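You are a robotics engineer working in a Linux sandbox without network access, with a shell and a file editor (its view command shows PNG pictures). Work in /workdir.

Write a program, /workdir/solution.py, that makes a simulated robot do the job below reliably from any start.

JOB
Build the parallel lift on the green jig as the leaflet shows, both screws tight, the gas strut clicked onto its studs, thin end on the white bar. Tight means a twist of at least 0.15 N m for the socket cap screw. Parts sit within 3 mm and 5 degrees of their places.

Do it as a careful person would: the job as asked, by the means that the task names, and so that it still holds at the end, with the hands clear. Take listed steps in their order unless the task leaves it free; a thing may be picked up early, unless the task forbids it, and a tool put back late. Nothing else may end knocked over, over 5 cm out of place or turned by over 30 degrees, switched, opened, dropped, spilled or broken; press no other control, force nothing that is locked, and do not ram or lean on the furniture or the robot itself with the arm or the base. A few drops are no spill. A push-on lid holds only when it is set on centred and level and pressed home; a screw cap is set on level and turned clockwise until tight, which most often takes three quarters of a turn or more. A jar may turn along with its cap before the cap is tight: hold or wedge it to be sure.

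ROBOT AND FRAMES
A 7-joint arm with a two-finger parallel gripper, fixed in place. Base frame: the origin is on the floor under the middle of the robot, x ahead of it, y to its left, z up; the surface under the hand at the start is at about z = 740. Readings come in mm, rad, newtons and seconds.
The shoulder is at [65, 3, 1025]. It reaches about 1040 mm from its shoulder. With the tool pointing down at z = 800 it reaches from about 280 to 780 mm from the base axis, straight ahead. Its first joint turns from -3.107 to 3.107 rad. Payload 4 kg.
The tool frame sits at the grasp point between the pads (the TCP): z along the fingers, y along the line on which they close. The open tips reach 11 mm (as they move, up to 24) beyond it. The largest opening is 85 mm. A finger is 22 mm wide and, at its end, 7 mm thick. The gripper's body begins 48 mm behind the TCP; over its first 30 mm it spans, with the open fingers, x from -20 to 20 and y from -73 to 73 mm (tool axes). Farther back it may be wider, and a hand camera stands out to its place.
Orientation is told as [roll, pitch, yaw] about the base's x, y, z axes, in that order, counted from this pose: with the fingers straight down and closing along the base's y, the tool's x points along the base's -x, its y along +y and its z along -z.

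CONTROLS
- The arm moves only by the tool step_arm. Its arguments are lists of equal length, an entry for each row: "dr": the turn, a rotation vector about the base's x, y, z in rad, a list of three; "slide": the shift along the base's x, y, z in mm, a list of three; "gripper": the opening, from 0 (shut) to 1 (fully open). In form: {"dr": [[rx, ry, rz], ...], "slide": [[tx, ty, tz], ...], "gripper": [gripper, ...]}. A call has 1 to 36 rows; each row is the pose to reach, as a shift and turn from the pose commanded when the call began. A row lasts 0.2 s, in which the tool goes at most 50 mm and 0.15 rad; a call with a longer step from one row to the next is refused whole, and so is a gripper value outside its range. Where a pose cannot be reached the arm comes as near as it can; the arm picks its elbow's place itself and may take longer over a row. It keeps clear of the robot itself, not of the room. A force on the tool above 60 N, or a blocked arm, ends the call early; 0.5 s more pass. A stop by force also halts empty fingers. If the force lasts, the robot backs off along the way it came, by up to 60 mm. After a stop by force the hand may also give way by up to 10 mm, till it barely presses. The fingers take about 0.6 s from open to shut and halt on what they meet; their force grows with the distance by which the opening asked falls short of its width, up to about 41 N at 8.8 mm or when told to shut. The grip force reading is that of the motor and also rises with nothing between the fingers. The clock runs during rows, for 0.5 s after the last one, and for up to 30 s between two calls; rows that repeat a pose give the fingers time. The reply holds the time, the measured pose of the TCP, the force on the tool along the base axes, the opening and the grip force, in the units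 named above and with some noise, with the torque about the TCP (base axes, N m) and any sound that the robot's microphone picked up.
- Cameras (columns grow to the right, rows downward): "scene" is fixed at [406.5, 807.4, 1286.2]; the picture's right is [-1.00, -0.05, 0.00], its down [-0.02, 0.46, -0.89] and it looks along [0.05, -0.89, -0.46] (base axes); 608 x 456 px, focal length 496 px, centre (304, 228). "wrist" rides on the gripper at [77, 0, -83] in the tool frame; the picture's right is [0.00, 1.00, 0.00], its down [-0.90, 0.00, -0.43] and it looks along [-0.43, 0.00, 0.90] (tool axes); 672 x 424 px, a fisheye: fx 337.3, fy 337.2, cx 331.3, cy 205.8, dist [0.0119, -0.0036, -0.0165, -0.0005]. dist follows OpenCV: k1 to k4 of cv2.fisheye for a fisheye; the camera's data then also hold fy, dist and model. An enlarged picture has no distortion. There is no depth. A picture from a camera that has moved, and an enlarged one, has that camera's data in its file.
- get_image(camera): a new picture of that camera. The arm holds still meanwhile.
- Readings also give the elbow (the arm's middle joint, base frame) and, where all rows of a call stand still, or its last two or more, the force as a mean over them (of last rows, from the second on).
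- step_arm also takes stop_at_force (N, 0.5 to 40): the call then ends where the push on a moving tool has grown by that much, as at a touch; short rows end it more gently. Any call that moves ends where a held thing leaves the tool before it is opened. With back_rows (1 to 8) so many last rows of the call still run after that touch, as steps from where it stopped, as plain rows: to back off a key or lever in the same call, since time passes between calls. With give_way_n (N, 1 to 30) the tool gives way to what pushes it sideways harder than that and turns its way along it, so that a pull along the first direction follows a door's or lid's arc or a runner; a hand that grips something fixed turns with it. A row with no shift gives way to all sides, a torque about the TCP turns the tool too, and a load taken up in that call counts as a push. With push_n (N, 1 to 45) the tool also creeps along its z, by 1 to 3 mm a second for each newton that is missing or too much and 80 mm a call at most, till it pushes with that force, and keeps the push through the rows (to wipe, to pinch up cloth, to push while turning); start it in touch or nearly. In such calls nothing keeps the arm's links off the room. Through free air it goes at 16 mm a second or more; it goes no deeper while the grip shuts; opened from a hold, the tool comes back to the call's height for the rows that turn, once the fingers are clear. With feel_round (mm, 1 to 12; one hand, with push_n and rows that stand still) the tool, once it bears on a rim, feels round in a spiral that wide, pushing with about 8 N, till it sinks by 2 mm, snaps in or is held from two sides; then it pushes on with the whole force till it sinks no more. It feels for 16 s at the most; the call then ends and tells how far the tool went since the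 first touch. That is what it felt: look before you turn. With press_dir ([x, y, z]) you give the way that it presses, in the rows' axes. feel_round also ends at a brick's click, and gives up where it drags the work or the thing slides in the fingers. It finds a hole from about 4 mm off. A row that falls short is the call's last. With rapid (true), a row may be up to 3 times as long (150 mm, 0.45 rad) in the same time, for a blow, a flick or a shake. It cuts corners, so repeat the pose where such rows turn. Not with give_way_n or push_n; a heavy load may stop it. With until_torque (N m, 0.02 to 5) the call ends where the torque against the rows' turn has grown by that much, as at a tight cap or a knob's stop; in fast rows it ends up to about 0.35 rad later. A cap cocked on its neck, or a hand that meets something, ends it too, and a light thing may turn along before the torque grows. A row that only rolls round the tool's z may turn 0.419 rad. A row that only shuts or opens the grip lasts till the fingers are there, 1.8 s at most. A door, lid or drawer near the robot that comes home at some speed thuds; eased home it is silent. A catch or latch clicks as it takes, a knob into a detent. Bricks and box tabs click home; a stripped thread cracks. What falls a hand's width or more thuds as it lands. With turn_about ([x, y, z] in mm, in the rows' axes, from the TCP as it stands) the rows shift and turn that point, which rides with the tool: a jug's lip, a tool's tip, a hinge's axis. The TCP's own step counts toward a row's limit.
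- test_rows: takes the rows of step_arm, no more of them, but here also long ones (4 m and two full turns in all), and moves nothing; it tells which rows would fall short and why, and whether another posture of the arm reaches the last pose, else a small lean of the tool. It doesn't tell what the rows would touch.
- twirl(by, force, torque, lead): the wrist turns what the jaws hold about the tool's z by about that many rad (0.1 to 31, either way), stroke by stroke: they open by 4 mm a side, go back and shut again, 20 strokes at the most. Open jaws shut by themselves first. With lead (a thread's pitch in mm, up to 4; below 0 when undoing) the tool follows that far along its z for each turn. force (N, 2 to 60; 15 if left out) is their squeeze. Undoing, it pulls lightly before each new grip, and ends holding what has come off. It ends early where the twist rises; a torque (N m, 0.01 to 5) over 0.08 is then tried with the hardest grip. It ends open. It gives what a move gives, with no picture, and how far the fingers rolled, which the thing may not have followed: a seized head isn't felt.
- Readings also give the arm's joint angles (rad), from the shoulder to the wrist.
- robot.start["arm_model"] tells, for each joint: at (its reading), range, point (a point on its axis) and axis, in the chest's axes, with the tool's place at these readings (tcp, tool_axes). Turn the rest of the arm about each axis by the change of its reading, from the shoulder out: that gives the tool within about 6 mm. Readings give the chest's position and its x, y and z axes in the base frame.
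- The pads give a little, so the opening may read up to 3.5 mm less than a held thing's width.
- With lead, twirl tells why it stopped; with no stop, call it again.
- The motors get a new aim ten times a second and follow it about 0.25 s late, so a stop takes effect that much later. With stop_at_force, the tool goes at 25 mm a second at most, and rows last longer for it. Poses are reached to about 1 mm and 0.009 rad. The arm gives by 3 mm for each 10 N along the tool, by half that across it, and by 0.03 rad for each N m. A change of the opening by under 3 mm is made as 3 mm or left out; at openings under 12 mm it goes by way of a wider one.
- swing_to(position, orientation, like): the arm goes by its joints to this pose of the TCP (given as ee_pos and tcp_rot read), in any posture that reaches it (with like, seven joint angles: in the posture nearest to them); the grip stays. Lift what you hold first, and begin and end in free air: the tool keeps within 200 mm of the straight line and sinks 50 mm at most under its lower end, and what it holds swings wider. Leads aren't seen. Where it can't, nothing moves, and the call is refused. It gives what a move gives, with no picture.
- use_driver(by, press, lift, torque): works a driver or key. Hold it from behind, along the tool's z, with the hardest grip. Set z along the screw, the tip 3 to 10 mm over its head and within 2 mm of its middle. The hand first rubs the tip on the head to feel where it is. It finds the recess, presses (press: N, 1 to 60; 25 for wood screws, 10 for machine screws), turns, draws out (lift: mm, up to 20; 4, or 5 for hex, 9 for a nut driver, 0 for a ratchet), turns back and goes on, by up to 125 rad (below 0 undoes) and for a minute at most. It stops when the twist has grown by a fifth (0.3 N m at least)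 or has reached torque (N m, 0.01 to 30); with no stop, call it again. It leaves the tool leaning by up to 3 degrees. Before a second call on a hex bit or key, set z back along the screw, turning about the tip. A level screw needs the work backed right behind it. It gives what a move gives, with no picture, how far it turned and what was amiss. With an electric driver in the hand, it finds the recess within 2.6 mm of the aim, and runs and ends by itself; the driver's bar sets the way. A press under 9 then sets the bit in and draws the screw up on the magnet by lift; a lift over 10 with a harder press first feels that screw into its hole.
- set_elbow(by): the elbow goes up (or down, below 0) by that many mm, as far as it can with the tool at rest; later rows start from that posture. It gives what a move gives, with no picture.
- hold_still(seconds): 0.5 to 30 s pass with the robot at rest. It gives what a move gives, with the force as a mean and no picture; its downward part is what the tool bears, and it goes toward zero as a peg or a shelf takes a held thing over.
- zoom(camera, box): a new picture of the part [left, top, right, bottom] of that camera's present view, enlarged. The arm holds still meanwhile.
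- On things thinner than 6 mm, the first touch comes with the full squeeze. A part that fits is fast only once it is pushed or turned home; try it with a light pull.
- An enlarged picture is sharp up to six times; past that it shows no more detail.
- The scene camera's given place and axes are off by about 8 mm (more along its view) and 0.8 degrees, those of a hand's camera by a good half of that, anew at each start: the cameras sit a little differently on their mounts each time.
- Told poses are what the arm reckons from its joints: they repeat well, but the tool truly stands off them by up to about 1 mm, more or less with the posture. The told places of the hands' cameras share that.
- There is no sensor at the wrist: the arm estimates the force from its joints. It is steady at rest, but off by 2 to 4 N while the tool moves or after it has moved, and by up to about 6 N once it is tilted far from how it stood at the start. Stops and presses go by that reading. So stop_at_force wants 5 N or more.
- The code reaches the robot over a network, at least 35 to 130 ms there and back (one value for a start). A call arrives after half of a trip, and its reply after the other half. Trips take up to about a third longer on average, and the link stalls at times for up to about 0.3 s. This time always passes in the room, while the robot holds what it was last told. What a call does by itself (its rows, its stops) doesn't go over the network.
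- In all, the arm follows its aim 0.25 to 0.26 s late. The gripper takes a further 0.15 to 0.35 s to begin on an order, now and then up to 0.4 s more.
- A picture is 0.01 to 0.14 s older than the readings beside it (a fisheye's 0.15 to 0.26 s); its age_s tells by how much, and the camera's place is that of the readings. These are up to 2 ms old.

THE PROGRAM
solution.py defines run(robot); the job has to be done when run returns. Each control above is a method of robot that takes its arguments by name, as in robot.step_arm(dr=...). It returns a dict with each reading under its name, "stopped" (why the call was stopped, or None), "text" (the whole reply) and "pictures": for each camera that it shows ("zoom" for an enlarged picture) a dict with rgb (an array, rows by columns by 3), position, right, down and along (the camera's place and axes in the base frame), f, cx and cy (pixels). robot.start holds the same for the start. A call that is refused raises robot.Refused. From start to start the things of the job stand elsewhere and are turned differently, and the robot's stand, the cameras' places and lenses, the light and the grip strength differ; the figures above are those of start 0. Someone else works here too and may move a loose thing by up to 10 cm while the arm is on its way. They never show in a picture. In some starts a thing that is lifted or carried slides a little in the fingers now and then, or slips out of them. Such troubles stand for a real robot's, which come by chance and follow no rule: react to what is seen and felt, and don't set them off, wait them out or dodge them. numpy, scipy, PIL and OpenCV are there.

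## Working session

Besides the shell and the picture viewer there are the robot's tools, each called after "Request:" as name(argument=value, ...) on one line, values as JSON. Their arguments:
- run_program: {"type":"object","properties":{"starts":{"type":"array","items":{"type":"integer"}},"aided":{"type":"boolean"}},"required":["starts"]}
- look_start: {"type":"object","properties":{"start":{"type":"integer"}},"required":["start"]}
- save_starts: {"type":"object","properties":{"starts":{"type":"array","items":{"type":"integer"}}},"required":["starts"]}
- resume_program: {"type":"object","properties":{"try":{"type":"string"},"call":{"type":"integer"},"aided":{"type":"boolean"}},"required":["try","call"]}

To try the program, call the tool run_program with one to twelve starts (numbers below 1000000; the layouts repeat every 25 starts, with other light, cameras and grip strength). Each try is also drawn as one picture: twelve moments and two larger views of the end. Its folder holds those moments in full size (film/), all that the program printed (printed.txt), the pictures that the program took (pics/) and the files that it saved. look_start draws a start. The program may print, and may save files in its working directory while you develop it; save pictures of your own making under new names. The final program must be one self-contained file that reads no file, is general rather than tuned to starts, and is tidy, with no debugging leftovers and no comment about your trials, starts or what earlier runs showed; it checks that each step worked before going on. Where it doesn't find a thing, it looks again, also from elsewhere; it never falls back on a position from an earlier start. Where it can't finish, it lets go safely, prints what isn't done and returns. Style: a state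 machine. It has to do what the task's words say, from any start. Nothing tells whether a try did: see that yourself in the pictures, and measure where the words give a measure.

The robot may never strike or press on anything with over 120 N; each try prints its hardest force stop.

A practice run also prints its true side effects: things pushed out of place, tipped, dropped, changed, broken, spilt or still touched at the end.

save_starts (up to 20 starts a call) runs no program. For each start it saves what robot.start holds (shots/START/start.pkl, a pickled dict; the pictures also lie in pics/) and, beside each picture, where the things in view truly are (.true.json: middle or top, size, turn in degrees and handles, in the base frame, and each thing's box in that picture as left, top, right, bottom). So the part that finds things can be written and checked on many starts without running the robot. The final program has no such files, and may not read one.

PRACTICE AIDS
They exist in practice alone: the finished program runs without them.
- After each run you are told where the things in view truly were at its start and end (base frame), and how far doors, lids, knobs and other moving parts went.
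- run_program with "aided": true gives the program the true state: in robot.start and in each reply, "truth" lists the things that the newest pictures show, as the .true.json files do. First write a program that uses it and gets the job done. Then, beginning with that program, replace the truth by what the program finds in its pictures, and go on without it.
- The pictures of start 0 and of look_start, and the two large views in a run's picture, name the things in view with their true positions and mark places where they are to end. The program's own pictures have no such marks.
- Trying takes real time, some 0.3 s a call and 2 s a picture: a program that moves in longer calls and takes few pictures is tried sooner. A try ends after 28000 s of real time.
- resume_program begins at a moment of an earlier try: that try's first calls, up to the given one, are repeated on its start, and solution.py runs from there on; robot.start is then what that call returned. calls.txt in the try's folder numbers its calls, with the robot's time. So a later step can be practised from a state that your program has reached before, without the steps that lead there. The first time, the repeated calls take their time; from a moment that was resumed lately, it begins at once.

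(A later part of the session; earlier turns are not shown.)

```bash
cd /workdir && cat src/a_geo* src/b_shapes*
```

```text
"""Builds the parallel lift on the green jig, as the leaflet shows it.

Lengths are in mm, angles in rad, forces in N; poses are 4 x 4 matrices in the base frame.
"""
import contextlib
import functools
import itertools
import re

import cv2
import numpy as np
from scipy import ndimage
from scipy.optimize import least_squares
from scipy.spatial.transform import Rotation

# ---------------------------------------------------------------------------------------
# Geometry
# ---------------------------------------------------------------------------------------

EX, EY, EZ = np.eye(3)
TOOL_DOWN = np.diag([-1.0, 1.0, -1.0])


class Trouble(Exception):
    """A step did not work; it may be tried again."""


def wrap(angle):
    return (angle + np.pi) % (2 * np.pi) - np.pi


def unit(v):
    return v / np.maximum(np.linalg.norm(v, axis=-1, keepdims=True), 1e-12)


def rot(vector):
    return cv2.Rodrigues(np.asarray(vector, float))[0]


def rotvec(matrix):
    return Rotation.from_matrix(matrix).as_rotvec()


def level(angle):
    return np.array([np.cos(angle), np.sin(angle), 0.0])


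def bearing(v):
    return np.arctan2(v[1], v[0])


def angle_from_up(direction):
    return np.arccos(np.clip(direction[2], -1, 1))


def pose(place=(0, 0, 0), axes=None):
    result = np.eye(4)
    result[:3, 3] = place
    if axes is not None:
        result[:3, :3] = axes
    return result


def flat_pose(x, y, z, yaw=0.0):
    return pose((x, y, z), rot(EZ * yaw))


def inverse(t):
    return pose(-t[:3, :3].T @ t[:3, 3], t[:3, :3].T)


def apply(t, points):
    return np.asarray(points, float) @ t[:3, :3].T + t[:3, 3]


def shifted(t, by):
    return pose(t[:3, 3] + by, t[:3, :3])


def raised(t, by):
    return shifted(t, EZ * by)


def tool_axes(heading, pitch=0.0, roll=0.0):
    """The camera's side faces the heading; with pitch > 0 the fingers point that way too."""
    return rot(EZ * heading) @ rot(EX * roll) @ rot(-EY * pitch) @ np.diag([1.0, -1.0, -1.0])


def heading_and_lean(axes):
    """Splits tool axes into a heading and a lean, the latter as a level rotation vector."""
    hinge = np.cross(-EZ, axes[:, 2])
    lean = unit(hinge) * np.arctan2(np.linalg.norm(hinge), -axes[2, 2])
    return bearing(rot(-lean) @ axes[:, 0]), lean


def rounded_box(length, width, radius, spacing=1.0):
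    """The outline of a box with round corners, anticlockwise, in even steps."""
    corners = []
    for k, (sx, sy) in enumerate(((1, 1), (-1, 1), (-1, -1), (1, -1))):
        arc = (k + np.linspace(0, 1, 13)) * np.pi / 2
        corners.append(np.c_[sx * (length / 2 - radius) + radius * np.cos(arc),
                             sy * (width / 2 - radius) + radius * np.sin(arc)])
    loop = np.vstack(corners + [corners[0][:1]])
    run = np.r_[0, np.cumsum(np.linalg.norm(np.diff(loop, axis=0), axis=1) + 1e-9)]
    at = np.linspace(0, run[-1], max(12, int(run[-1] / spacing)), endpoint=False)
    return np.c_[np.interp(at, run, loop[:, 0]), np.interp(at, run, loop[:, 1])]


def box_corners(xs, ys, zs):
    return np.array(list(itertools.product(xs, ys, zs)), float)


def segment(start, end, spacing):
    return np.linspace(start, end, int(np.linalg.norm(np.subtract(end, start)) / spacing) + 2)


def angle_between(a, b):
    """The angle by which two poses are turned against each other."""
    return np.arccos(np.clip((np.trace(a[:3, :3].T @ b[:3, :3]) - 1) / 2, -1, 1))


def is_near(a, b, distance, angle):
    return np.linalg.norm((a - b)[:3, 3]) < distance and angle_between(a, b) < angle


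# ---------------------------------------------------------------------------------------
# Shapes: one description serves for seeing things and for keeping clear of them
# ---------------------------------------------------------------------------------------

class Block:
    """A prism with round corners along the z of its frame."""

    def __init__(self, colour, length, width, low, high, radius=0.5, frame=np.eye(4)):
        self.colour, self.radius = colour, radius
        self.frame = frame @ pose((0, 0, (low + high) / 2))
        self.half = np.array([length, width, high - low]) / 2
        self.spacing = np.clip(max(length, width, high - low) / 60, 0.7, 8.0)
        self.rim = np.pad(rounded_box(length, width, radius, self.spacing), ((0, 0), (0, 1)))
        ends = EZ * self.half[2]
        self.corners = apply(self.frame, np.vstack([self.rim + ends, self.rim - ends]))
        self.shell = apply(self.frame, np.vstack([self.rim[::3] + z for z in segment(-ends, ends, 12)]))
        self.to_local = inverse(self.frame)

    def distance(self, points):
        """Signed distance of points, given in the shape's frame, from the surface."""
        q = np.abs(apply(self.to_local, points)) - self.half
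        x, y = q[..., 0] + self.radius, q[..., 1] + self.radius
        side = (np.hypot(np.maximum(x, 0), np.maximum(y, 0))
                + np.minimum(np.maximum(x, y), 0) - self.radius)
        return (np.hypot(np.maximum(side, 0), np.maximum(q[..., 2], 0))
                + np.minimum(np.maximum(side, q[..., 2]), 0))

    def silhouette(self, eye):
        """Points of the outline as seen from the eye, each with the outline's direction."""
        eye = apply(self.to_local, eye)
        along = unit(np.roll(self.rim, -1, 0) - np.roll(self.rim, 1, 0))
        facing = np.sum(np.cross(along, EZ) * (eye - self.rim), axis=1) > 0
        points, tangents = [], []
        for end in (1, -1):
            end_seen = end * eye[2] > self.half[2]
            edge = facing != end_seen
            points.append(self.rim[edge] + EZ * end * self.half[2])
            tangents.append(along[edge] * (end if end_seen else -end))
        heights = np.arange(self.spacing / 2 - self.half[2], self.half[2], self.spacing)
        for k in np.flatnonzero(facing != np.roll(facing, -1)):
            points.append((self.rim[k] + self.rim[(k + 1) % len(facing)]) / 2
                          + np.outer(heights, EZ))
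            tangents.append(np.tile(EZ if facing[k] else -EZ, (len(heights), 1)))
        return apply(self.frame, np.vstack(points)), np.vstack(tangents) @ self.frame[:3, :3].T


def peg(colour, diameter, low, high, x=0.0, y=0.0):
    return Block(colour, diameter, diameter, low, high, diameter / 2, pose((x, y, 0)))


def rod(colour, diameter, start, end, z):
    return Block(colour, diameter, diameter, start, end, diameter / 2,
                 pose((0, 0, z), rot(EY * np.pi / 2)))


class Ring:
    """A circle on a face that looks up or down the shape's z; the rim of a hole, unless solid."""

    def __init__(self, x, y, z, radius, solid=False, facing=1):
        self.centre, self.solid, self.facing = np.array([x, y, z], float), solid, facing
        angles = np.linspace(0, 2 * np.pi, 40, endpoint=False)
        outward = np.c_[np.cos(angles), np.sin(angles), np.zeros(40)]
        self.points, self.tangents = self.centre + radius * outward, np.cross(facing * EZ, outward)


class Shape:
    """A kind of thing, with the poses in which it can rest on a level surface.

    After a fall it may also lie upset: turned about its x by one of some angles. Its yaw has to
    be sought only within plus or minus spin. A fit with less than least_sharpness has missed it.
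    """

    def __init__(self, name, blocks, rings=(), rests=(np.eye(4),), upsets=(), spin=np.pi,
                 round_about_z=False, least_sharpness=0.28):
        self.name, self.blocks, self.rings = name, blocks, rings
        self.spin, self.round_about_z = spin, round_about_z
        self.least_sharpness = least_sharpness
        self.corners = np.vstack([b.corners for b in blocks] + [r.points for r in rings])
        self.centre = (self.corners.min(axis=0) + self.corners.max(axis=0)) / 2
        self.half = np.ptp(self.corners, axis=0) / 2
        self.radius = np.linalg.norm(self.corners - self.centre, axis=1).max()
        self.fair_rests, self.upsets = len(rests), upsets
        self.rests = [*rests, *map(self.rolled, upsets)]

    def rolled(self, angle):
        """The pose in which it touches a level surface when turned about its x."""
        axes = rot(EX * angle)
        return pose(-EZ * (self.corners @ axes[2]).min(), axes)

    def yaws(self, rest):
        if self.round_about_z and abs(rest[2, 2]) > 0.9:
            return np.zeros(1)
        count = int(min(2 * self.radius, 100) * self.spin / np.pi)
        return np.linspace(-self.spin, self.spin, count, endpoint=False)


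class Thing:
    """A shape at a pose."""

    def __init__(self, shape, at, score=1.0):
        self.shape, self.pose, self.score = shape, at, score
        self.sharpness = self.share = 0.0

    @property
    def crisp(self):
        """Whether the fit that gave this pose found the edges."""
        return self.sharpness > self.shape.least_sharpness * (1 if self.upright else 0.55)

    @property
    def confirmed(self):
        """Whether it found the colours too."""
        return self.crisp and self.score > 0.2

    @property
    def merit(self):
        return self.score + self.sharpness

    @property
    def posture(self):
        """The number of the shape's rest that is nearest to how the thing lies."""
        ups = np.array([rest[2, :3] for rest in self.shape.rests])
        if self.shape.round_about_z:
            return int(np.abs(np.arccos(ups[:, 2]) - angle_from_up(self.pose[:3, 2])).argmin())
        return int((ups @ self.pose[2, :3]).argmax())

    @property
    def rest(self):
        return self.shape.rests[self.posture]

    @property
    def upset(self):
        return self.posture >= self.shape.fair_rests

    @property
    def rest_height(self):
        return self.pose[2, 3] - self.rest[2, 3]

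    @property
    def slope(self):
        """The turn, as a rotation vector, by which the thing is off a level rest."""
        if self.shape.round_about_z:
            axis, resting = self.pose[:3, 2], angle_from_up(self.rest[:3, 2])
        else:
            axis, resting = self.pose[:3, :3] @ self.rest[2, :3], 0.0
        return np.cross(EZ, level(bearing(axis))) * (angle_from_up(axis) - resting)

    @property
    def askew(self):
        return self.upset or np.linalg.norm(self.slope) > 0.01

    @property
    def centre(self):
        return apply(self.pose, self.shape.centre)

    @property
    def corners(self):
        return apply(self.pose, self.shape.corners)

    @property
    def shell(self):
        return apply(self.pose, np.vstack([block.shell for block in self.shape.blocks]))

    @property
    def upright(self):
        return self.pose[2, 2] > 0.9

    def distance(self, points):
        local = apply(inverse(self.pose), points)
        return np.min([block.distance(local) for block in self.shape.blocks], axis=0)

    def gap(self, points, radii, most):
        """The least gap between the thing and some balls, if it is under most."""
        outside = np.abs(apply(inverse(self.pose), points) - self.shape.centre) - self.shape.half
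        near = outside.max(axis=1) - radii < most
        return min(most, (self.distance(points[near]) - radii[near]).min()) if near.any() else most


def lying(radius, height, droop):
    """A round part on its side: it rests on its rim at a height, and its foot points along x."""
    axes = rot(-EY * (np.pi / 2 - droop))
    return pose(EZ * radius * np.cos(droop) - axes @ (EZ * height), axes)


TABLE_HEIGHT = 740.0
JIG_TOP, LINK_TOP, POST_TOP, BALL_TOP = 8.0, 20.0, 45.5, 59.2
LINKS = np.array([[38.0, 124.3], [-38.0, -124.3]])
HOLE_OFFSET = np.array([45.0, 0.0])
DOWEL_HOLES = np.array([link + side * HOLE_OFFSET for link in LINKS for side in (1, -1)])
BALL_POST = np.array([23.5, 82.0])
BAR_HOLE, BAR_STUD, STRUT_SOCKET = 130.0, 76.3, 77.0

JIG = Shape("jig", [Block("green", 222, 317, 0, JIG_TOP, 10)]
            + [Block("black", 128, 42, JIG_TOP, LINK_TOP, 14, pose((*at, 0))) for at in LINKS]
            + [Block("black", 22, 46, JIG_TOP, 14, 5, pose((*(BALL_POST + [0, 10]), 0))),
               peg(None, 13, 14, 47, *BALL_POST), peg(None, 10, 47, BALL_TOP, *BALL_POST)]
            + [peg(None, 18.2, LINK_TOP, POST_TOP, *at) for at in LINKS]
            + [peg("black", 12, JIG_TOP, 12, *(side * np.array(at)))
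               for at in ((96.5, 59.3), (96.5, -144.3)) for side in (1, -1)],
            [Ring(*at, LINK_TOP - 1.4, 5.1) for at in DOWEL_HOLES]
            + [Ring(*at, POST_TOP - 0.7, 4.0) for at in LINKS])
DOWEL = Shape("dowel", [peg("steel", 10, 1, 49)],
              [Ring(0, 0, 50, 3.9, solid=True), Ring(0, 0, 49, 5, solid=True)],
              (np.eye(4), lying(5, 25, 0)), round_about_z=True, least_sharpness=0.23)
BUSH = Shape("bush", [peg("brass", 16, 0, 20), peg("brass", 22.8, 20, 25)], [Ring(0, 0, 24.7, 5.2)],
             (np.eye(4), lying(11.4, 20, 0.168)), [np.pi], round_about_z=True)
SCREW = Shape("screw", [peg("steel", 7.6, 0.5, 20), peg("steel", 12.9, 20, 27.7)], (),
              [lying(6.5, 20, 0.15)], [np.pi], round_about_z=True, least_sharpness=0.22)
ANY_SIDE = (np.pi / 2, -np.pi / 2, np.pi)
BAR_RINGS = [Ring(side * BAR_HOLE, 0, 19.5, 8.2) for side in (1, -1)]
PLAIN_BAR = Shape("plain bar", [Block("grey", 288, 28, 0, 20, 14)], BAR_RINGS,
                  upsets=[np.pi / 2], spin=np.pi / 2)
WHITE_BAR = Shape("white bar", [Block("white", 288, 28, 0, 20, 14),
                                peg(None, 10, 20, 39.2, BAR_STUD)], BAR_RINGS, upsets=ANY_SIDE)
PLATE = Shape("plate", [Block("black", 128, 42, 0, 8, 14)],
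              [Ring(45, 0, 7.7, 5.2), Ring(-45, 0, 7.7, 5.2), Ring(0, 0, 7.7, 4.4)],
              spin=np.pi / 2)
STRUT = Shape("strut", [peg("black", diameter, low, high, side * STRUT_SOCKET) for side in (1, -1)
                        for diameter, low, high in ((17.9, 0, 13), (13.6, 13, 16.1))]
              + [rod("neutral", 16.6, -68, 12.5, 8.5), rod("neutral", 4.6, 12.5, 68, 8.5)],
              [Ring(side * STRUT_SOCKET, 0, 0, radius, facing=-1)
               for side in (1, -1) for radius in (4.8, 6.0)],
              upsets=ANY_SIDE, least_sharpness=0.16)
DOWEL_BOARD = Shape("dowel board", [Block("blue", 200, 110, 0, 14, 9)], spin=np.pi / 2)
PLATE_REST = Shape("plate rest", [Block("blue", 190, 100, 0, 4, 9)]
                   + [Block(None, 8, 96, 4, 16, 1, pose((x, 0, 0))) for x in (30, -30)],
                   spin=np.pi / 2)
KEY_BOARD = Shape("key board", [Block("blue", 200, 70, 0, 24, 9)], spin=np.pi / 2)
KEY = Shape("key", [Block("orange", 90, 16, 90, 106, 6), peg(None, 7, 4, 90)], spin=np.pi / 2)
OBSTACLE = Shape("obstacle", [peg(None, 70, 0, 40)])
LEAFLET_SLOPE = pose(axes=rot(-EY * 1.10)) @ pose((148.5, 0, 0))
LEAFLET = Shape("leaflet", [Block("white", 297, 420, -2, 0, frame=LEAFLET_SLOPE),
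                            Block("bulk", 290, 414, -25, -2, frame=LEAFLET_SLOPE),
                            Block("bulk", 170, 420, 0, 2, frame=pose((108, 0, 0)))],
                spin=0.8)
```

```bash
cd /workdir && cat src/c_hand* src/f_eye* dev/hook.py
```

```text
# ---------------------------------------------------------------------------------------
# The arm and its hand
# ---------------------------------------------------------------------------------------

UPPER_ARM, FOREARM, WRIST_TO_TCP = 420.8, 314.3, 309.5
JOINT_GIVE = np.array([0.5e-6] * 4 + [2e-6] * 3)
FULL_OPENING = 85.0
SETTLING_ROWS = 4
HARDEST_PUSH = 53
CAMERA_MOUNT = pose((77, 0, -83), np.array([[0, -0.903, -0.43], [1, 0, 0], [0, -0.43, 0.903]]))


def tip_reach(opening):
    """How far the finger tips stand beyond the TCP."""
    return float(np.interp(opening, [0, 10, 20, 30, 40, 50, 60, 85],
                           [24.1, 24.4, 24.2, 23.7, 22.7, 21.1, 18.9, 11.1]))


def finger_parts(opening):
    """The corners of convex pieces that make up the fingers, in the tool's frame."""
    tip, inner = tip_reach(opening), opening / 2
    knuckle = np.interp(opening, [0, 85], [62, 69]), np.interp(opening, [0, 85], [-63, -84])
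    pieces = (([(inner, tip), (inner + 7.5, tip), (inner + 14.5, tip - 37), (inner, tip - 38)], 11),
              ([(inner + 2, tip - 38), (inner + 15, tip - 37), (inner + 32, tip - 47), knuckle,
                (30, -85)], 13.5),
              ([(inner + 1, tip - 41), (inner + 14, tip - 41), (20, -80), (7, -80)], 20))
    return [np.array([(x, side * y, z) for y, z in outline for x in (-half, half)])
            for outline, half in pieces for side in (1, -1)]


@functools.lru_cache(maxsize=None)
def gripper_balls(opening):
    """Centres and radii of balls that cover the fingers, the hand, its camera and the wrist."""
    skin = []
    for part, spacing in zip(finger_parts(opening), (4, 4, 8, 8, 9, 9)):
        front, back = part[::2], part[1::2]
        rim = np.vstack([segment(a, b, spacing)[:-1] for a, b in zip(front, np.roll(front, 1, 0))])
        skin += [rim + shift for shift in segment(np.zeros(3), back[0] - front[0], spacing)]
    bulk = ([(x, y, -64, 17) for x in (-6, 6) for y in (-18, 0, 18)]
            + [(0, 0, -z, 46) for z in (108, 135)] + [(0, 0, -z, 54) for z in range(170, 380, 35)]
            + [(x, y, z, 19) for x in (70, 94) for y in (-9, 9) for z in (-88, -110)]
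            + [(-48, 0, z, 19) for z in (-90, -115)] + [(55, y, -160, 36) for y in (-22, 22)])
    balls = np.vstack([np.pad(np.vstack(skin), ((0, 0), (0, 1))), bulk])
    return balls[:, :3], balls[:, 3]


def fisheye_pixels(camera, lens, points):
    """Where points lie in the wrist camera's whole picture."""
    p = apply(inverse(camera), points)
    off_axis = np.arctan2(np.linalg.norm(p[:, :2], axis=1), p[:, 2])
    return [lens["cx"], lens["cy"]] + lens["f"] * off_axis[:, None] * unit(p[:, :2])


class Hand:
    """Moves the tool and keeps its latest readings."""

    def __init__(self, robot):
        self.robot = robot
        self.model = robot.start["arm_model"]
        self.chest = np.array(robot.start["chest position"], float)
        first_joint = self.model["point"][0]
        self.shoulder = self.chest + [first_joint[0], first_joint[1], 0.0]
        self.asked_opening = FULL_OPENING
        self.sounds = []
        self.pressed_to = None
        self.note(robot.start)

    def note(self, reply):
        self.reply = reply
        axes = Rotation.from_euler("xyz", reply["tcp_rot"]).as_matrix() @ TOOL_DOWN
        self.pose = pose(reply["ee_pos"], axes)
        self.force = np.array(reply["wrist_force"], float)
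        self.joints = np.array(reply["joint angles"], float)
        self.opening = reply["width"]
        if reply.get("heard"):
            self.sounds.append(str(reply["heard"]))
        return reply

    @property
    def place(self):
        return self.pose[:3, 3]

    def azimuth(self, place):
        return bearing(place - self.shoulder)

    def round_shoulder(self, radius, azimuth, height):
        return self.shoulder * [1, 1, 0] + radius * level(azimuth) + EZ * height

    def posture(self, tool):
        """Joint angles for a pose with the elbow upright, and the reach that is left."""
        d = tool[:3, 3] - WRIST_TO_TCP * tool[:3, 2] - self.shoulder
        span = np.linalg.norm(d)
        cosine = (span ** 2 - UPPER_ARM ** 2 - FOREARM ** 2) / (2 * UPPER_ARM * FOREARM)
        elbow = np.arccos(np.clip(cosine, -1, 1))
        lift = np.arctan2(np.hypot(d[0], d[1]), d[2]) - np.arctan2(
            FOREARM * np.sin(elbow), UPPER_ARM + FOREARM * np.cos(elbow))
        m = (rot(EZ * bearing(d)) @ rot(EY * (lift + elbow))).T @ tool[:3, :3] * [-1, -1, 1]
        wrist = [-np.arctan2(m[1, 2], m[0, 2]), np.arccos(np.clip(m[2, 2], -1, 1)),
                 -np.arctan2(m[2, 1], -m[2, 0])]
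        if abs(wrist[0]) > 2.0:
            wrist = [wrap(wrist[0] + np.pi), -wrist[1], wrap(wrist[2] + np.pi)]
        return np.array([bearing(d), lift, 0.0, elbow, *wrist]), UPPER_ARM + FOREARM - span

    def strain(self, tool):
        """How awkward a pose is for the arm: 0 at ease, infinite out of reach."""
        q, spare = self.posture(tool)
        if spare < 2.5 or q[3] > 2.48 or abs(q[5]) > 1.95 or abs(q[6]) > 2.85 or q[1] < -0.1:
            return np.inf
        return (max(0, 1 - spare / 35) ** 2 * 2 + max(0, 0.45 - q[5]) * 2
                + max(0, abs(q[6]) - 2.2) * 1.5 + max(0, q[3] - 2.15) * 4
                + max(0, 0.1 - q[1]) * 5 + 0.12 * abs(q[6]))

    def balls(self, tool, opening):
        """Balls that cover the hand and the forearm at a pose."""
        centres, radii = gripper_balls(round(opening))
        q = self.posture(tool)[0]
        elbow = self.shoulder + UPPER_ARM * (level(q[0]) * np.sin(q[1]) + EZ * np.cos(q[1]))
        forearm = np.linspace(apply(tool, -EZ * WRIST_TO_TCP), elbow, 8)
        return np.vstack([apply(tool, centres), forearm]), np.r_[radii, [60] * 8]

    def compliance(self):
        """How far the TCP gives for each newton on it, as a 3 x 3 matrix."""
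        moved, points, axes = np.eye(4), [], []
        for at, point, axis, angle in zip(self.model["at"], self.model["point"],
                                          self.model["axis"], self.joints):
            points.append(apply(moved, point))
            axes.append(moved[:3, :3] @ axis)
            turn = rot(np.array(axis) * (angle - at))
            moved = moved @ pose(point - turn @ point, turn)
        jacobian = np.cross(axes, apply(moved, self.model["tcp"]) - np.array(points)).T
        along = self.pose[:3, 2]
        return jacobian * JOINT_GIVE @ jacobian.T + 0.15 * (np.eye(3) + np.outer(along, along))

    def rows(self, slides, turns=None, **options):
        turns = np.zeros((len(slides), 3)) if turns is None else turns
        return self.note(self.robot.step_arm(
            dr=np.asarray(turns, float).tolist(), slide=np.asarray(slides, float).tolist(),
            gripper=[float(self.asked_opening / FULL_OPENING)] * len(slides), **options))

    def polar(self, tool):
        """A pose as radius, azimuth, height, twist and lean, the last two from the arm's plane."""
        azimuth = self.azimuth(tool[:3, 3])
        heading, lean = heading_and_lean(rot(-EZ * azimuth) @ tool[:3, :3])
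        wrist = self.joints[6] if tool is self.pose else self.posture(tool)[0][6]
        return np.array([np.linalg.norm((tool[:3, 3] - self.shoulder)[:2]), azimuth, tool[2, 3],
                         wrist + wrap(heading - wrist), lean[0], lean[1]])

    def way(self, start, end, stride=45.0):
        """Poses from start to end round the shoulder, a row's step apart."""
        first = self.polar(start)
        change = self.polar(end) - first
        length = np.linalg.norm(change[:3] * [1, first[0] + max(change[0], 0), 1])
        turn = abs(change[1] + change[3]) + np.linalg.norm(change[4:]) + abs(change[1]) / 2
        count = int(max(length / stride, turn / 0.135)) + 1
        poses = []
        for radius, azimuth, height, twist, *lean in first + np.outer(np.arange(1, count + 1) / count, change):
            poses.append(pose(self.round_shoulder(radius, azimuth, height),
                              rot(EZ * azimuth) @ rot([*lean, 0]) @ tool_axes(twist)))
        return poses

    def route(self, *stations, stride=45.0):
        return [step for start, end in zip((self.pose,) + stations, stations)
                for step in self.way(start, end, stride)]

    def follow(self, poses, **options):
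        """Runs through poses; tells whether it did so without a stop."""
        for first in range(0, len(poses), 36 - SETTLING_ROWS):
            chunk = poses[first:first + 36 - SETTLING_ROWS]
            chunk = chunk + chunk[-1:] * SETTLING_ROWS
            turns = [rotvec(t[:3, :3] @ self.pose[:3, :3].T) for t in chunk]
            if self.rows([t[:3, 3] - self.place for t in chunk], turns, **options)["stopped"]:
                return False
            if not is_near(self.pose, chunk[-1], 6.0, 0.06):
                return False
        return True

    def go(self, *stations, stride=45.0):
        """Moves through free air by way of the given poses."""
        if not self.follow(self.route(*stations, stride=stride)):
            raise Trouble("the arm did not get where it was sent (%s)" % self.reply["stopped"])

    def feel(self, tool, force=8.0):
        """Moves slowly to a pose; tells whether it got there without touching anything."""
        return self.follow(self.way(self.pose, tool, 4.0), stop_at_force=force)

    def settle(self, tool, within=0.45, tries=4):
        """Works off the small error that is left after a move."""
        for _ in range(tries):
            error = tool[:3, 3] - self.place
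            turn = rotvec(tool[:3, :3] @ self.pose[:3, :3].T)
            if max(np.hypot(*error[:2]), abs(error[2]) / 2, 70 * np.linalg.norm(turn)) < within:
                break
            self.rows([0.75 * error] * SETTLING_ROWS, [0.75 * turn] * SETTLING_ROWS)

    def lift(self, by):
        count = int(abs(by) / 20) + 1
        self.rows([EZ * by * (k + 1) / count for k in range(count)])

    def grip(self, opening):
        self.asked_opening = opening
        self.rows(np.zeros((2, 3)))

    def raise_elbow(self):
        if abs(self.joints[2]) > 0.3:
            self.note(self.robot.set_elbow(by=200))

    def swing(self, tool):
        """Goes by the joints to a pose, into the posture with the elbow upright."""
        angles = Rotation.from_matrix(tool[:3, :3] @ TOOL_DOWN).as_euler("xyz")
        self.note(self.robot.swing_to(position=tool[:3, 3].tolist(), orientation=angles.tolist(),
                                      like=self.posture(tool)[0].tolist()))

    def press(self, xy, floor, limit, step=2.5, until=None, steady=False):
        """Pushes straight down over xy till the TCP is at the floor or the force at its limit.

        The arm's give would take the tool aside, so the aim is set off against it; a steady
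        push also steers back to the spot of the first touch. The push is taken off again.
        """
        give = self.compliance()[:, 2]
        rest, aim, spot, steer = self.force[2], self.place.copy(), None, np.zeros(2)
        for _ in range(60):
            sag = max(0.0, self.place[2] - aim[2])
            sag += step / 2 if sag > 1.5 else 0.0
            drop = min(step, max(0.8, self.place[2] - floor + 0.4))
            new = np.r_[xy + steer - give[:2] / give[2] * sag, aim[2] - drop]
            stopped = self.rows([new - aim])["stopped"]
            aim = self.place.copy() if stopped else new
            force = self.force[2] - rest
            if (stopped or force > limit or self.force[2] > HARDEST_PUSH or self.place[2] < floor
                    or (until and until(force))):
                break
            if steady and force > 8:
                spot = self.place[:2] if spot is None else spot
                drift = self.place[:2] - spot
                steer = np.clip(steer - (drift - np.clip(drift, -0.3, 0.3)), -4, 4)
        self.pressed_to = self.place[2]
        self.rows([np.r_[xy, self.place[2]] - aim])


# ---------------------------------------------------------------------------------------
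# The camera on the hand
# ---------------------------------------------------------------------------------------

SURVEY_BOX = (166, 5, 496, 335)


class Eye:
    """Takes enlarged pictures with the wrist camera."""

    def __init__(self, robot, hand):
        self.robot, self.hand = robot, hand
        self.lens = robot.start["pictures"]["wrist"]
        self.correction = np.eye(4)
        self.table_colour = None

    def overlook(self, radius, azimuth, height, pitch):
        """The tool's pose that puts the camera at a place round the shoulder."""
        axes = tool_axes(azimuth, pitch)
        return pose(self.hand.round_shoulder(radius, azimuth, height) - axes @ CAMERA_MOUNT[:3, 3],
                    axes)

    def shoot(self, box):
        reply = self.robot.zoom(camera="wrist", box=[int(edge) for edge in box])
        return reply["pictures"]["zoom"], self.hand.pose, self.hand.opening

    def develop(self, shot):
        return View(*shot, self.table_colour, self.correction)

    def view(self, points, margin):
        """A view of the points and of a margin round them, from where the hand is."""
        camera = self.hand.pose @ CAMERA_MOUNT @ self.correction
        pixels = fisheye_pixels(camera, self.lens, points)
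        border = margin * self.lens["f"] / np.linalg.norm(points.mean(axis=0) - camera[:3, 3])
        size = np.array(self.lens["rgb"].shape[1::-1])
        half = np.clip(np.ptp(pixels, axis=0).max() / 2 + border, 50, size[1] / 2 - 1)
        middle = np.clip((pixels.min(axis=0) + pixels.max(axis=0)) / 2, half, size - half)
        return self.develop(self.shoot([*(middle - half), *(middle + half)]))


# ======================= development only =======================
import pickle, time, base64
np.set_printoptions(precision=2, suppress=True, linewidth=200)
LOGF, MEDDLE = [], []
def log(*a):
    LOGF.append(' '.join(str(x) for x in a))
class Proxy:
    def __init__(s, r):
        s.r, s.n, s.start, s.Refused, s.truth, s.pics = r, 0, r.start, r.Refused, {}, []
    def __getattr__(s, name):
        def call(**kw):
            s.n += 1
            for f in MEDDLE: f(s, name, kw)
            o = getattr(s.r, name)(**kw)
            if name == 'zoom':
                s.truth = o.get('truth') or []
                log('   #%d zoom pic%d' % (s.n, len(s.pics)))
            else:
                extra = {k: v for k, v in kw.items() if k not in ('dr', 'slide', 'gripper', 'like', 'position', 'orientation')}
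                log('   #%d %s n%d %s pos %s F %s w %.1f j2 %.2f %s %s' % (s.n, name, len(kw.get('slide', [])), extra or '', np.array(o['ee_pos']), np.array(o['wrist_force']), o['width'], o['joint angles'][2], o.get('stopped') or '', o.get('heard') or ''))
                if 'feel_round' in kw or name == 'twirl' or o['stopped']: log('      TEXT', o['text'].replace('\n', ' | ').split('chest axes')[-1][50:])
            if JOB and JOB[0].load and o.get('truth') and 'ee_pos' in o:
                T = pose(o['ee_pos'], Rotation.from_euler('xyz', o['tcp_rot']).as_matrix() @ TOOL_DOWN); c = apply(T @ JOB[0].load.pose, JOB[0].load.shape.centre)
                word = {'plain bar': 'plain', 'white bar': 'studded', 'plate': 'lift side plate'}.get(JOB[0].load.shape.name, JOB[0].load.shape.name)
                for t in sorted([t for t in o['truth'] if word in t['name'] and 'board' not in t['name']], key=lambda t: np.linalg.norm(t['centre'] - c))[:1]:
                    log('      HELD', t['name'], 'at', t['centre'], 'in tool', (t['centre'] - c) @ T[:3, :3], 'yaw', t['yaw'], 'tilt', t['tilt'], 'belief tilt %.0f' % np.degrees(np.arccos(np.clip((T @ JOB[0].load.pose)[2, 2], -1, 1))))
            return o
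        return call
SHAPES = {s.name: s for s in (JIG, DOWEL, BUSH, SCREW, PLAIN_BAR, WHITE_BAR, PLATE, STRUT, DOWEL_BOARD, PLATE_REST, KEY_BOARD, KEY, LEAFLET)}
def snapshot(j):
    return dict(jig=j.jig.pose, corr=j.eye.correction, colour=j.eye.table_colour, table=j.planner.table, floor=j.planner.floor,
                loose=[(t.shape.name, t.pose) for t in j.planner.things if t not in j.built], surveys=j.surveys,
                slots=[{k: v for k, v in vars(s).items() if isinstance(v, (bool, int, float, np.floating, np.ndarray)) and k not in ('entry', 'catch', 'push')} | dict(at=s.pose) for s in j.slots], asked=j.hand.asked_opening,
                start={k: j.robot.start[k] for k in ('arm_model', 'chest position')}, lens={k: j.eye.lens[k] for k in ('f', 'cx', 'cy')})
def restore(j, s):
    j.jig = Thing(JIG, s['jig']); j.eye.correction, j.eye.table_colour = s['corr'], s['colour']
    j.planner.table, j.planner.floor, j.surveys = s['table'], s['floor'], s['surveys']
    j.slots = slots_on(j.jig); j.hand.asked_opening = s['asked']
    for slot, d in zip(j.slots, s['slots']):
        d = dict(d); slot.thing.pose = d.pop('at'); vars(slot).update(d)
    j.planner.things = j.built + [Thing(SHAPES[n], p) for n, p in s['loose']]
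def short(t):
    return '%s %s yaw %.1f sc %.2f sh %.2f wk %.2f share %.2f' % (t.shape.name, t.centre, np.degrees(bearing(t.pose[:3, 0] if t.upright else t.pose[:3, 2])), t.score, t.sharpness, np.linalg.norm(t.slope), t.share)
_fit, QUIET = fit, [0]
def fit(thing, views, reach, freedom=None, others=()):
    r = _fit(thing, views, reach, freedom, others)
    if not QUIET[0]:
        log('      fit r%.1f f%s' % (reach, '-' if freedom is None else len(freedom)), short(r), 'moved', r.centre - thing.centre, 'turn %.1f' % np.degrees(angle_between(r.pose, thing.pose)), 'pics', [v.number for v in views])
        FITS.append((thing.shape.name, thing.pose, r.pose, [v.number for v in views], [(o.shape.name, o.pose) for o in others]))
    return r
FITS = []
def hush(f):
    def g(*a, **k):
        QUIET[0] += 1
        try: return f(*a, **k)
        finally: QUIET[0] -= 1
    return g
find, sight_jig, find_fallen = hush(find), hush(sight_jig), hush(find_fallen)
_slide = hush(slide_in_hand)
def slide_in_hand(t, v):
    r = _slide(t, v); log('      SLIDE', r); return r
_shoot, _develop = Eye.shoot, Eye.develop
def shoot(s, box):
    o = _shoot(s, box); o[0]['number'] = len(s.robot.pics)
    s.robot.pics.append(dict(pic={k: v for k, v in o[0].items() if k != 'rgb'} | dict(png=cv2.imencode('.png', o[0]['rgb'])[1]), pose=o[1], opening=o[2], truth=s.robot.truth, call=s.robot.n, load=JOB[0].load and (JOB[0].load.shape.name, o[1] @ JOB[0].load.pose)))
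    return o
def develop(s, shot):
    v = _develop(s, shot); v.number = shot[0]['number']; return v
Eye.shoot, Eye.develop = shoot, develop
SNAPS, JOB = {}, []
def traced(name):
    f = getattr(Job, name)
    @functools.wraps(f)
    def g(j):
        t0 = time.process_time()
        log('==', name, j.slot.name if j.slot else '', 'after call', j.robot.n)
        if name == 'choose': SNAPS[j.robot.n] = snapshot(j)
        if STOP and name == 'choose' and any(s.name == STOP and s.done for s in j.slots): return None
        if STOP == name: return None
        try: return f(j)
        except Exception as e:
            log('!!', name, repr(e)); raise
        finally:
            if name in ('choose', 'inspect') and j.move:
                m = j.move; T = m.source.at @ m.grasp.tool; U = m.target.at @ m.grasp.tool
                log('   move', m.thing.shape.name, m.thing.centre, 'final' if m.final else 'stage', 'cost %.1f+%.1f+%.1f' % (m.grasp.cost, m.source.cost, m.target.cost), 'open', m.source.opening, m.target.opening, 'from', j.hand.polar(T), 'to', j.hand.polar(U))
            if name == 'measure_jig': log('   cal', j.eye.correction[:3, 3], rotvec(j.eye.correction[:3, :3]) * 1000, short(j.jig))
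            if name == 'find_parts':
                for t in j.planner.things: log('      ', short(t))
            if time.process_time() - t0 > 4: log('   cpu %.0f s' % (time.process_time() - t0))
    setattr(Job, name, g)
_push = Job.push_down
def push_down(j, *a, **k):
    r = _push(j, *a, **k); log('   PUSHED proud %.2f' % r); return r
Job.push_down = push_down
for _n in STATES: traced(_n)
def verdict(j, p):
    T = p.r.get_image(camera='wrist').get('truth') or []
    if not T: return
    words = {'dowel': 'pivot dowel', 'bush': 'flanged bush', 'screw': 'cap screw', 'plate': 'lift side plate', 'strut': 'strut', 'plain bar': 'plain', 'white bar': 'studded'}
    out = []
    for s in j.slots:
        t = min([t for t in T if words[s.shape.name] in t['name']], key=lambda t: np.linalg.norm(t['centre'] - s.thing.centre), default=None)
        if not t: out.append(s.name + ' unseen'); continue
        off = t['centre'] - s.thing.centre; yaw = np.degrees(wrap(np.radians(t['yaw']) - bearing(s.pose[:3, 0])))
        if s.shape.spin < 3: yaw = (yaw + 90 * (s.shape is not PLATE)) % 180 - 90
        if s.shape.round_about_z: yaw = 0
        log('VERDICT', s.name, off, 'yaw %.0f tilt %s' % (yaw, t['tilt']))
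        if np.abs(off).max() > 2.5 or abs(yaw) > 3 or t['tilt'] > 3: out.append('%s off %s yaw %.0f tilt %s' % (s.name, off.round(), yaw, t['tilt']))
    print('VERDICT', out or 'all in place')
def run(robot):
    p = Proxy(robot)
    if RESUME:
        s = pickle.loads(base64.b64decode(RESUME)); p.n = s['call']
        p.start = {**s['start'], **robot.start, 'pictures': {'wrist': dict(s['lens'], rgb=np.zeros((424, 672, 3)))}}
        p.start.update(s['start'])
        if 'ee_pos' not in p.start: p.start.update({k: v for k, v in p.hold_still(seconds=0.5).items() if k != 'pictures'})
    j = Job(p); JOB.append(j)
    if RESUME:
        restore(j, s); j.wake = j.choose
    try:
        j.run()
        if j.slots and not STOP: verdict(j, p)
    except Exception:
        import traceback; log(traceback.format_exc()); print(traceback.format_exc()[-700:])
    finally:
        open('log.txt', 'w').write('\n'.join(LOGF) + '\n')
        pickle.dump(dict(pics=p.pics, fits=FITS, snaps=SNAPS, corr=j.eye.correction, colour=j.eye.table_colour), open('data.pkl', 'wb'))
```

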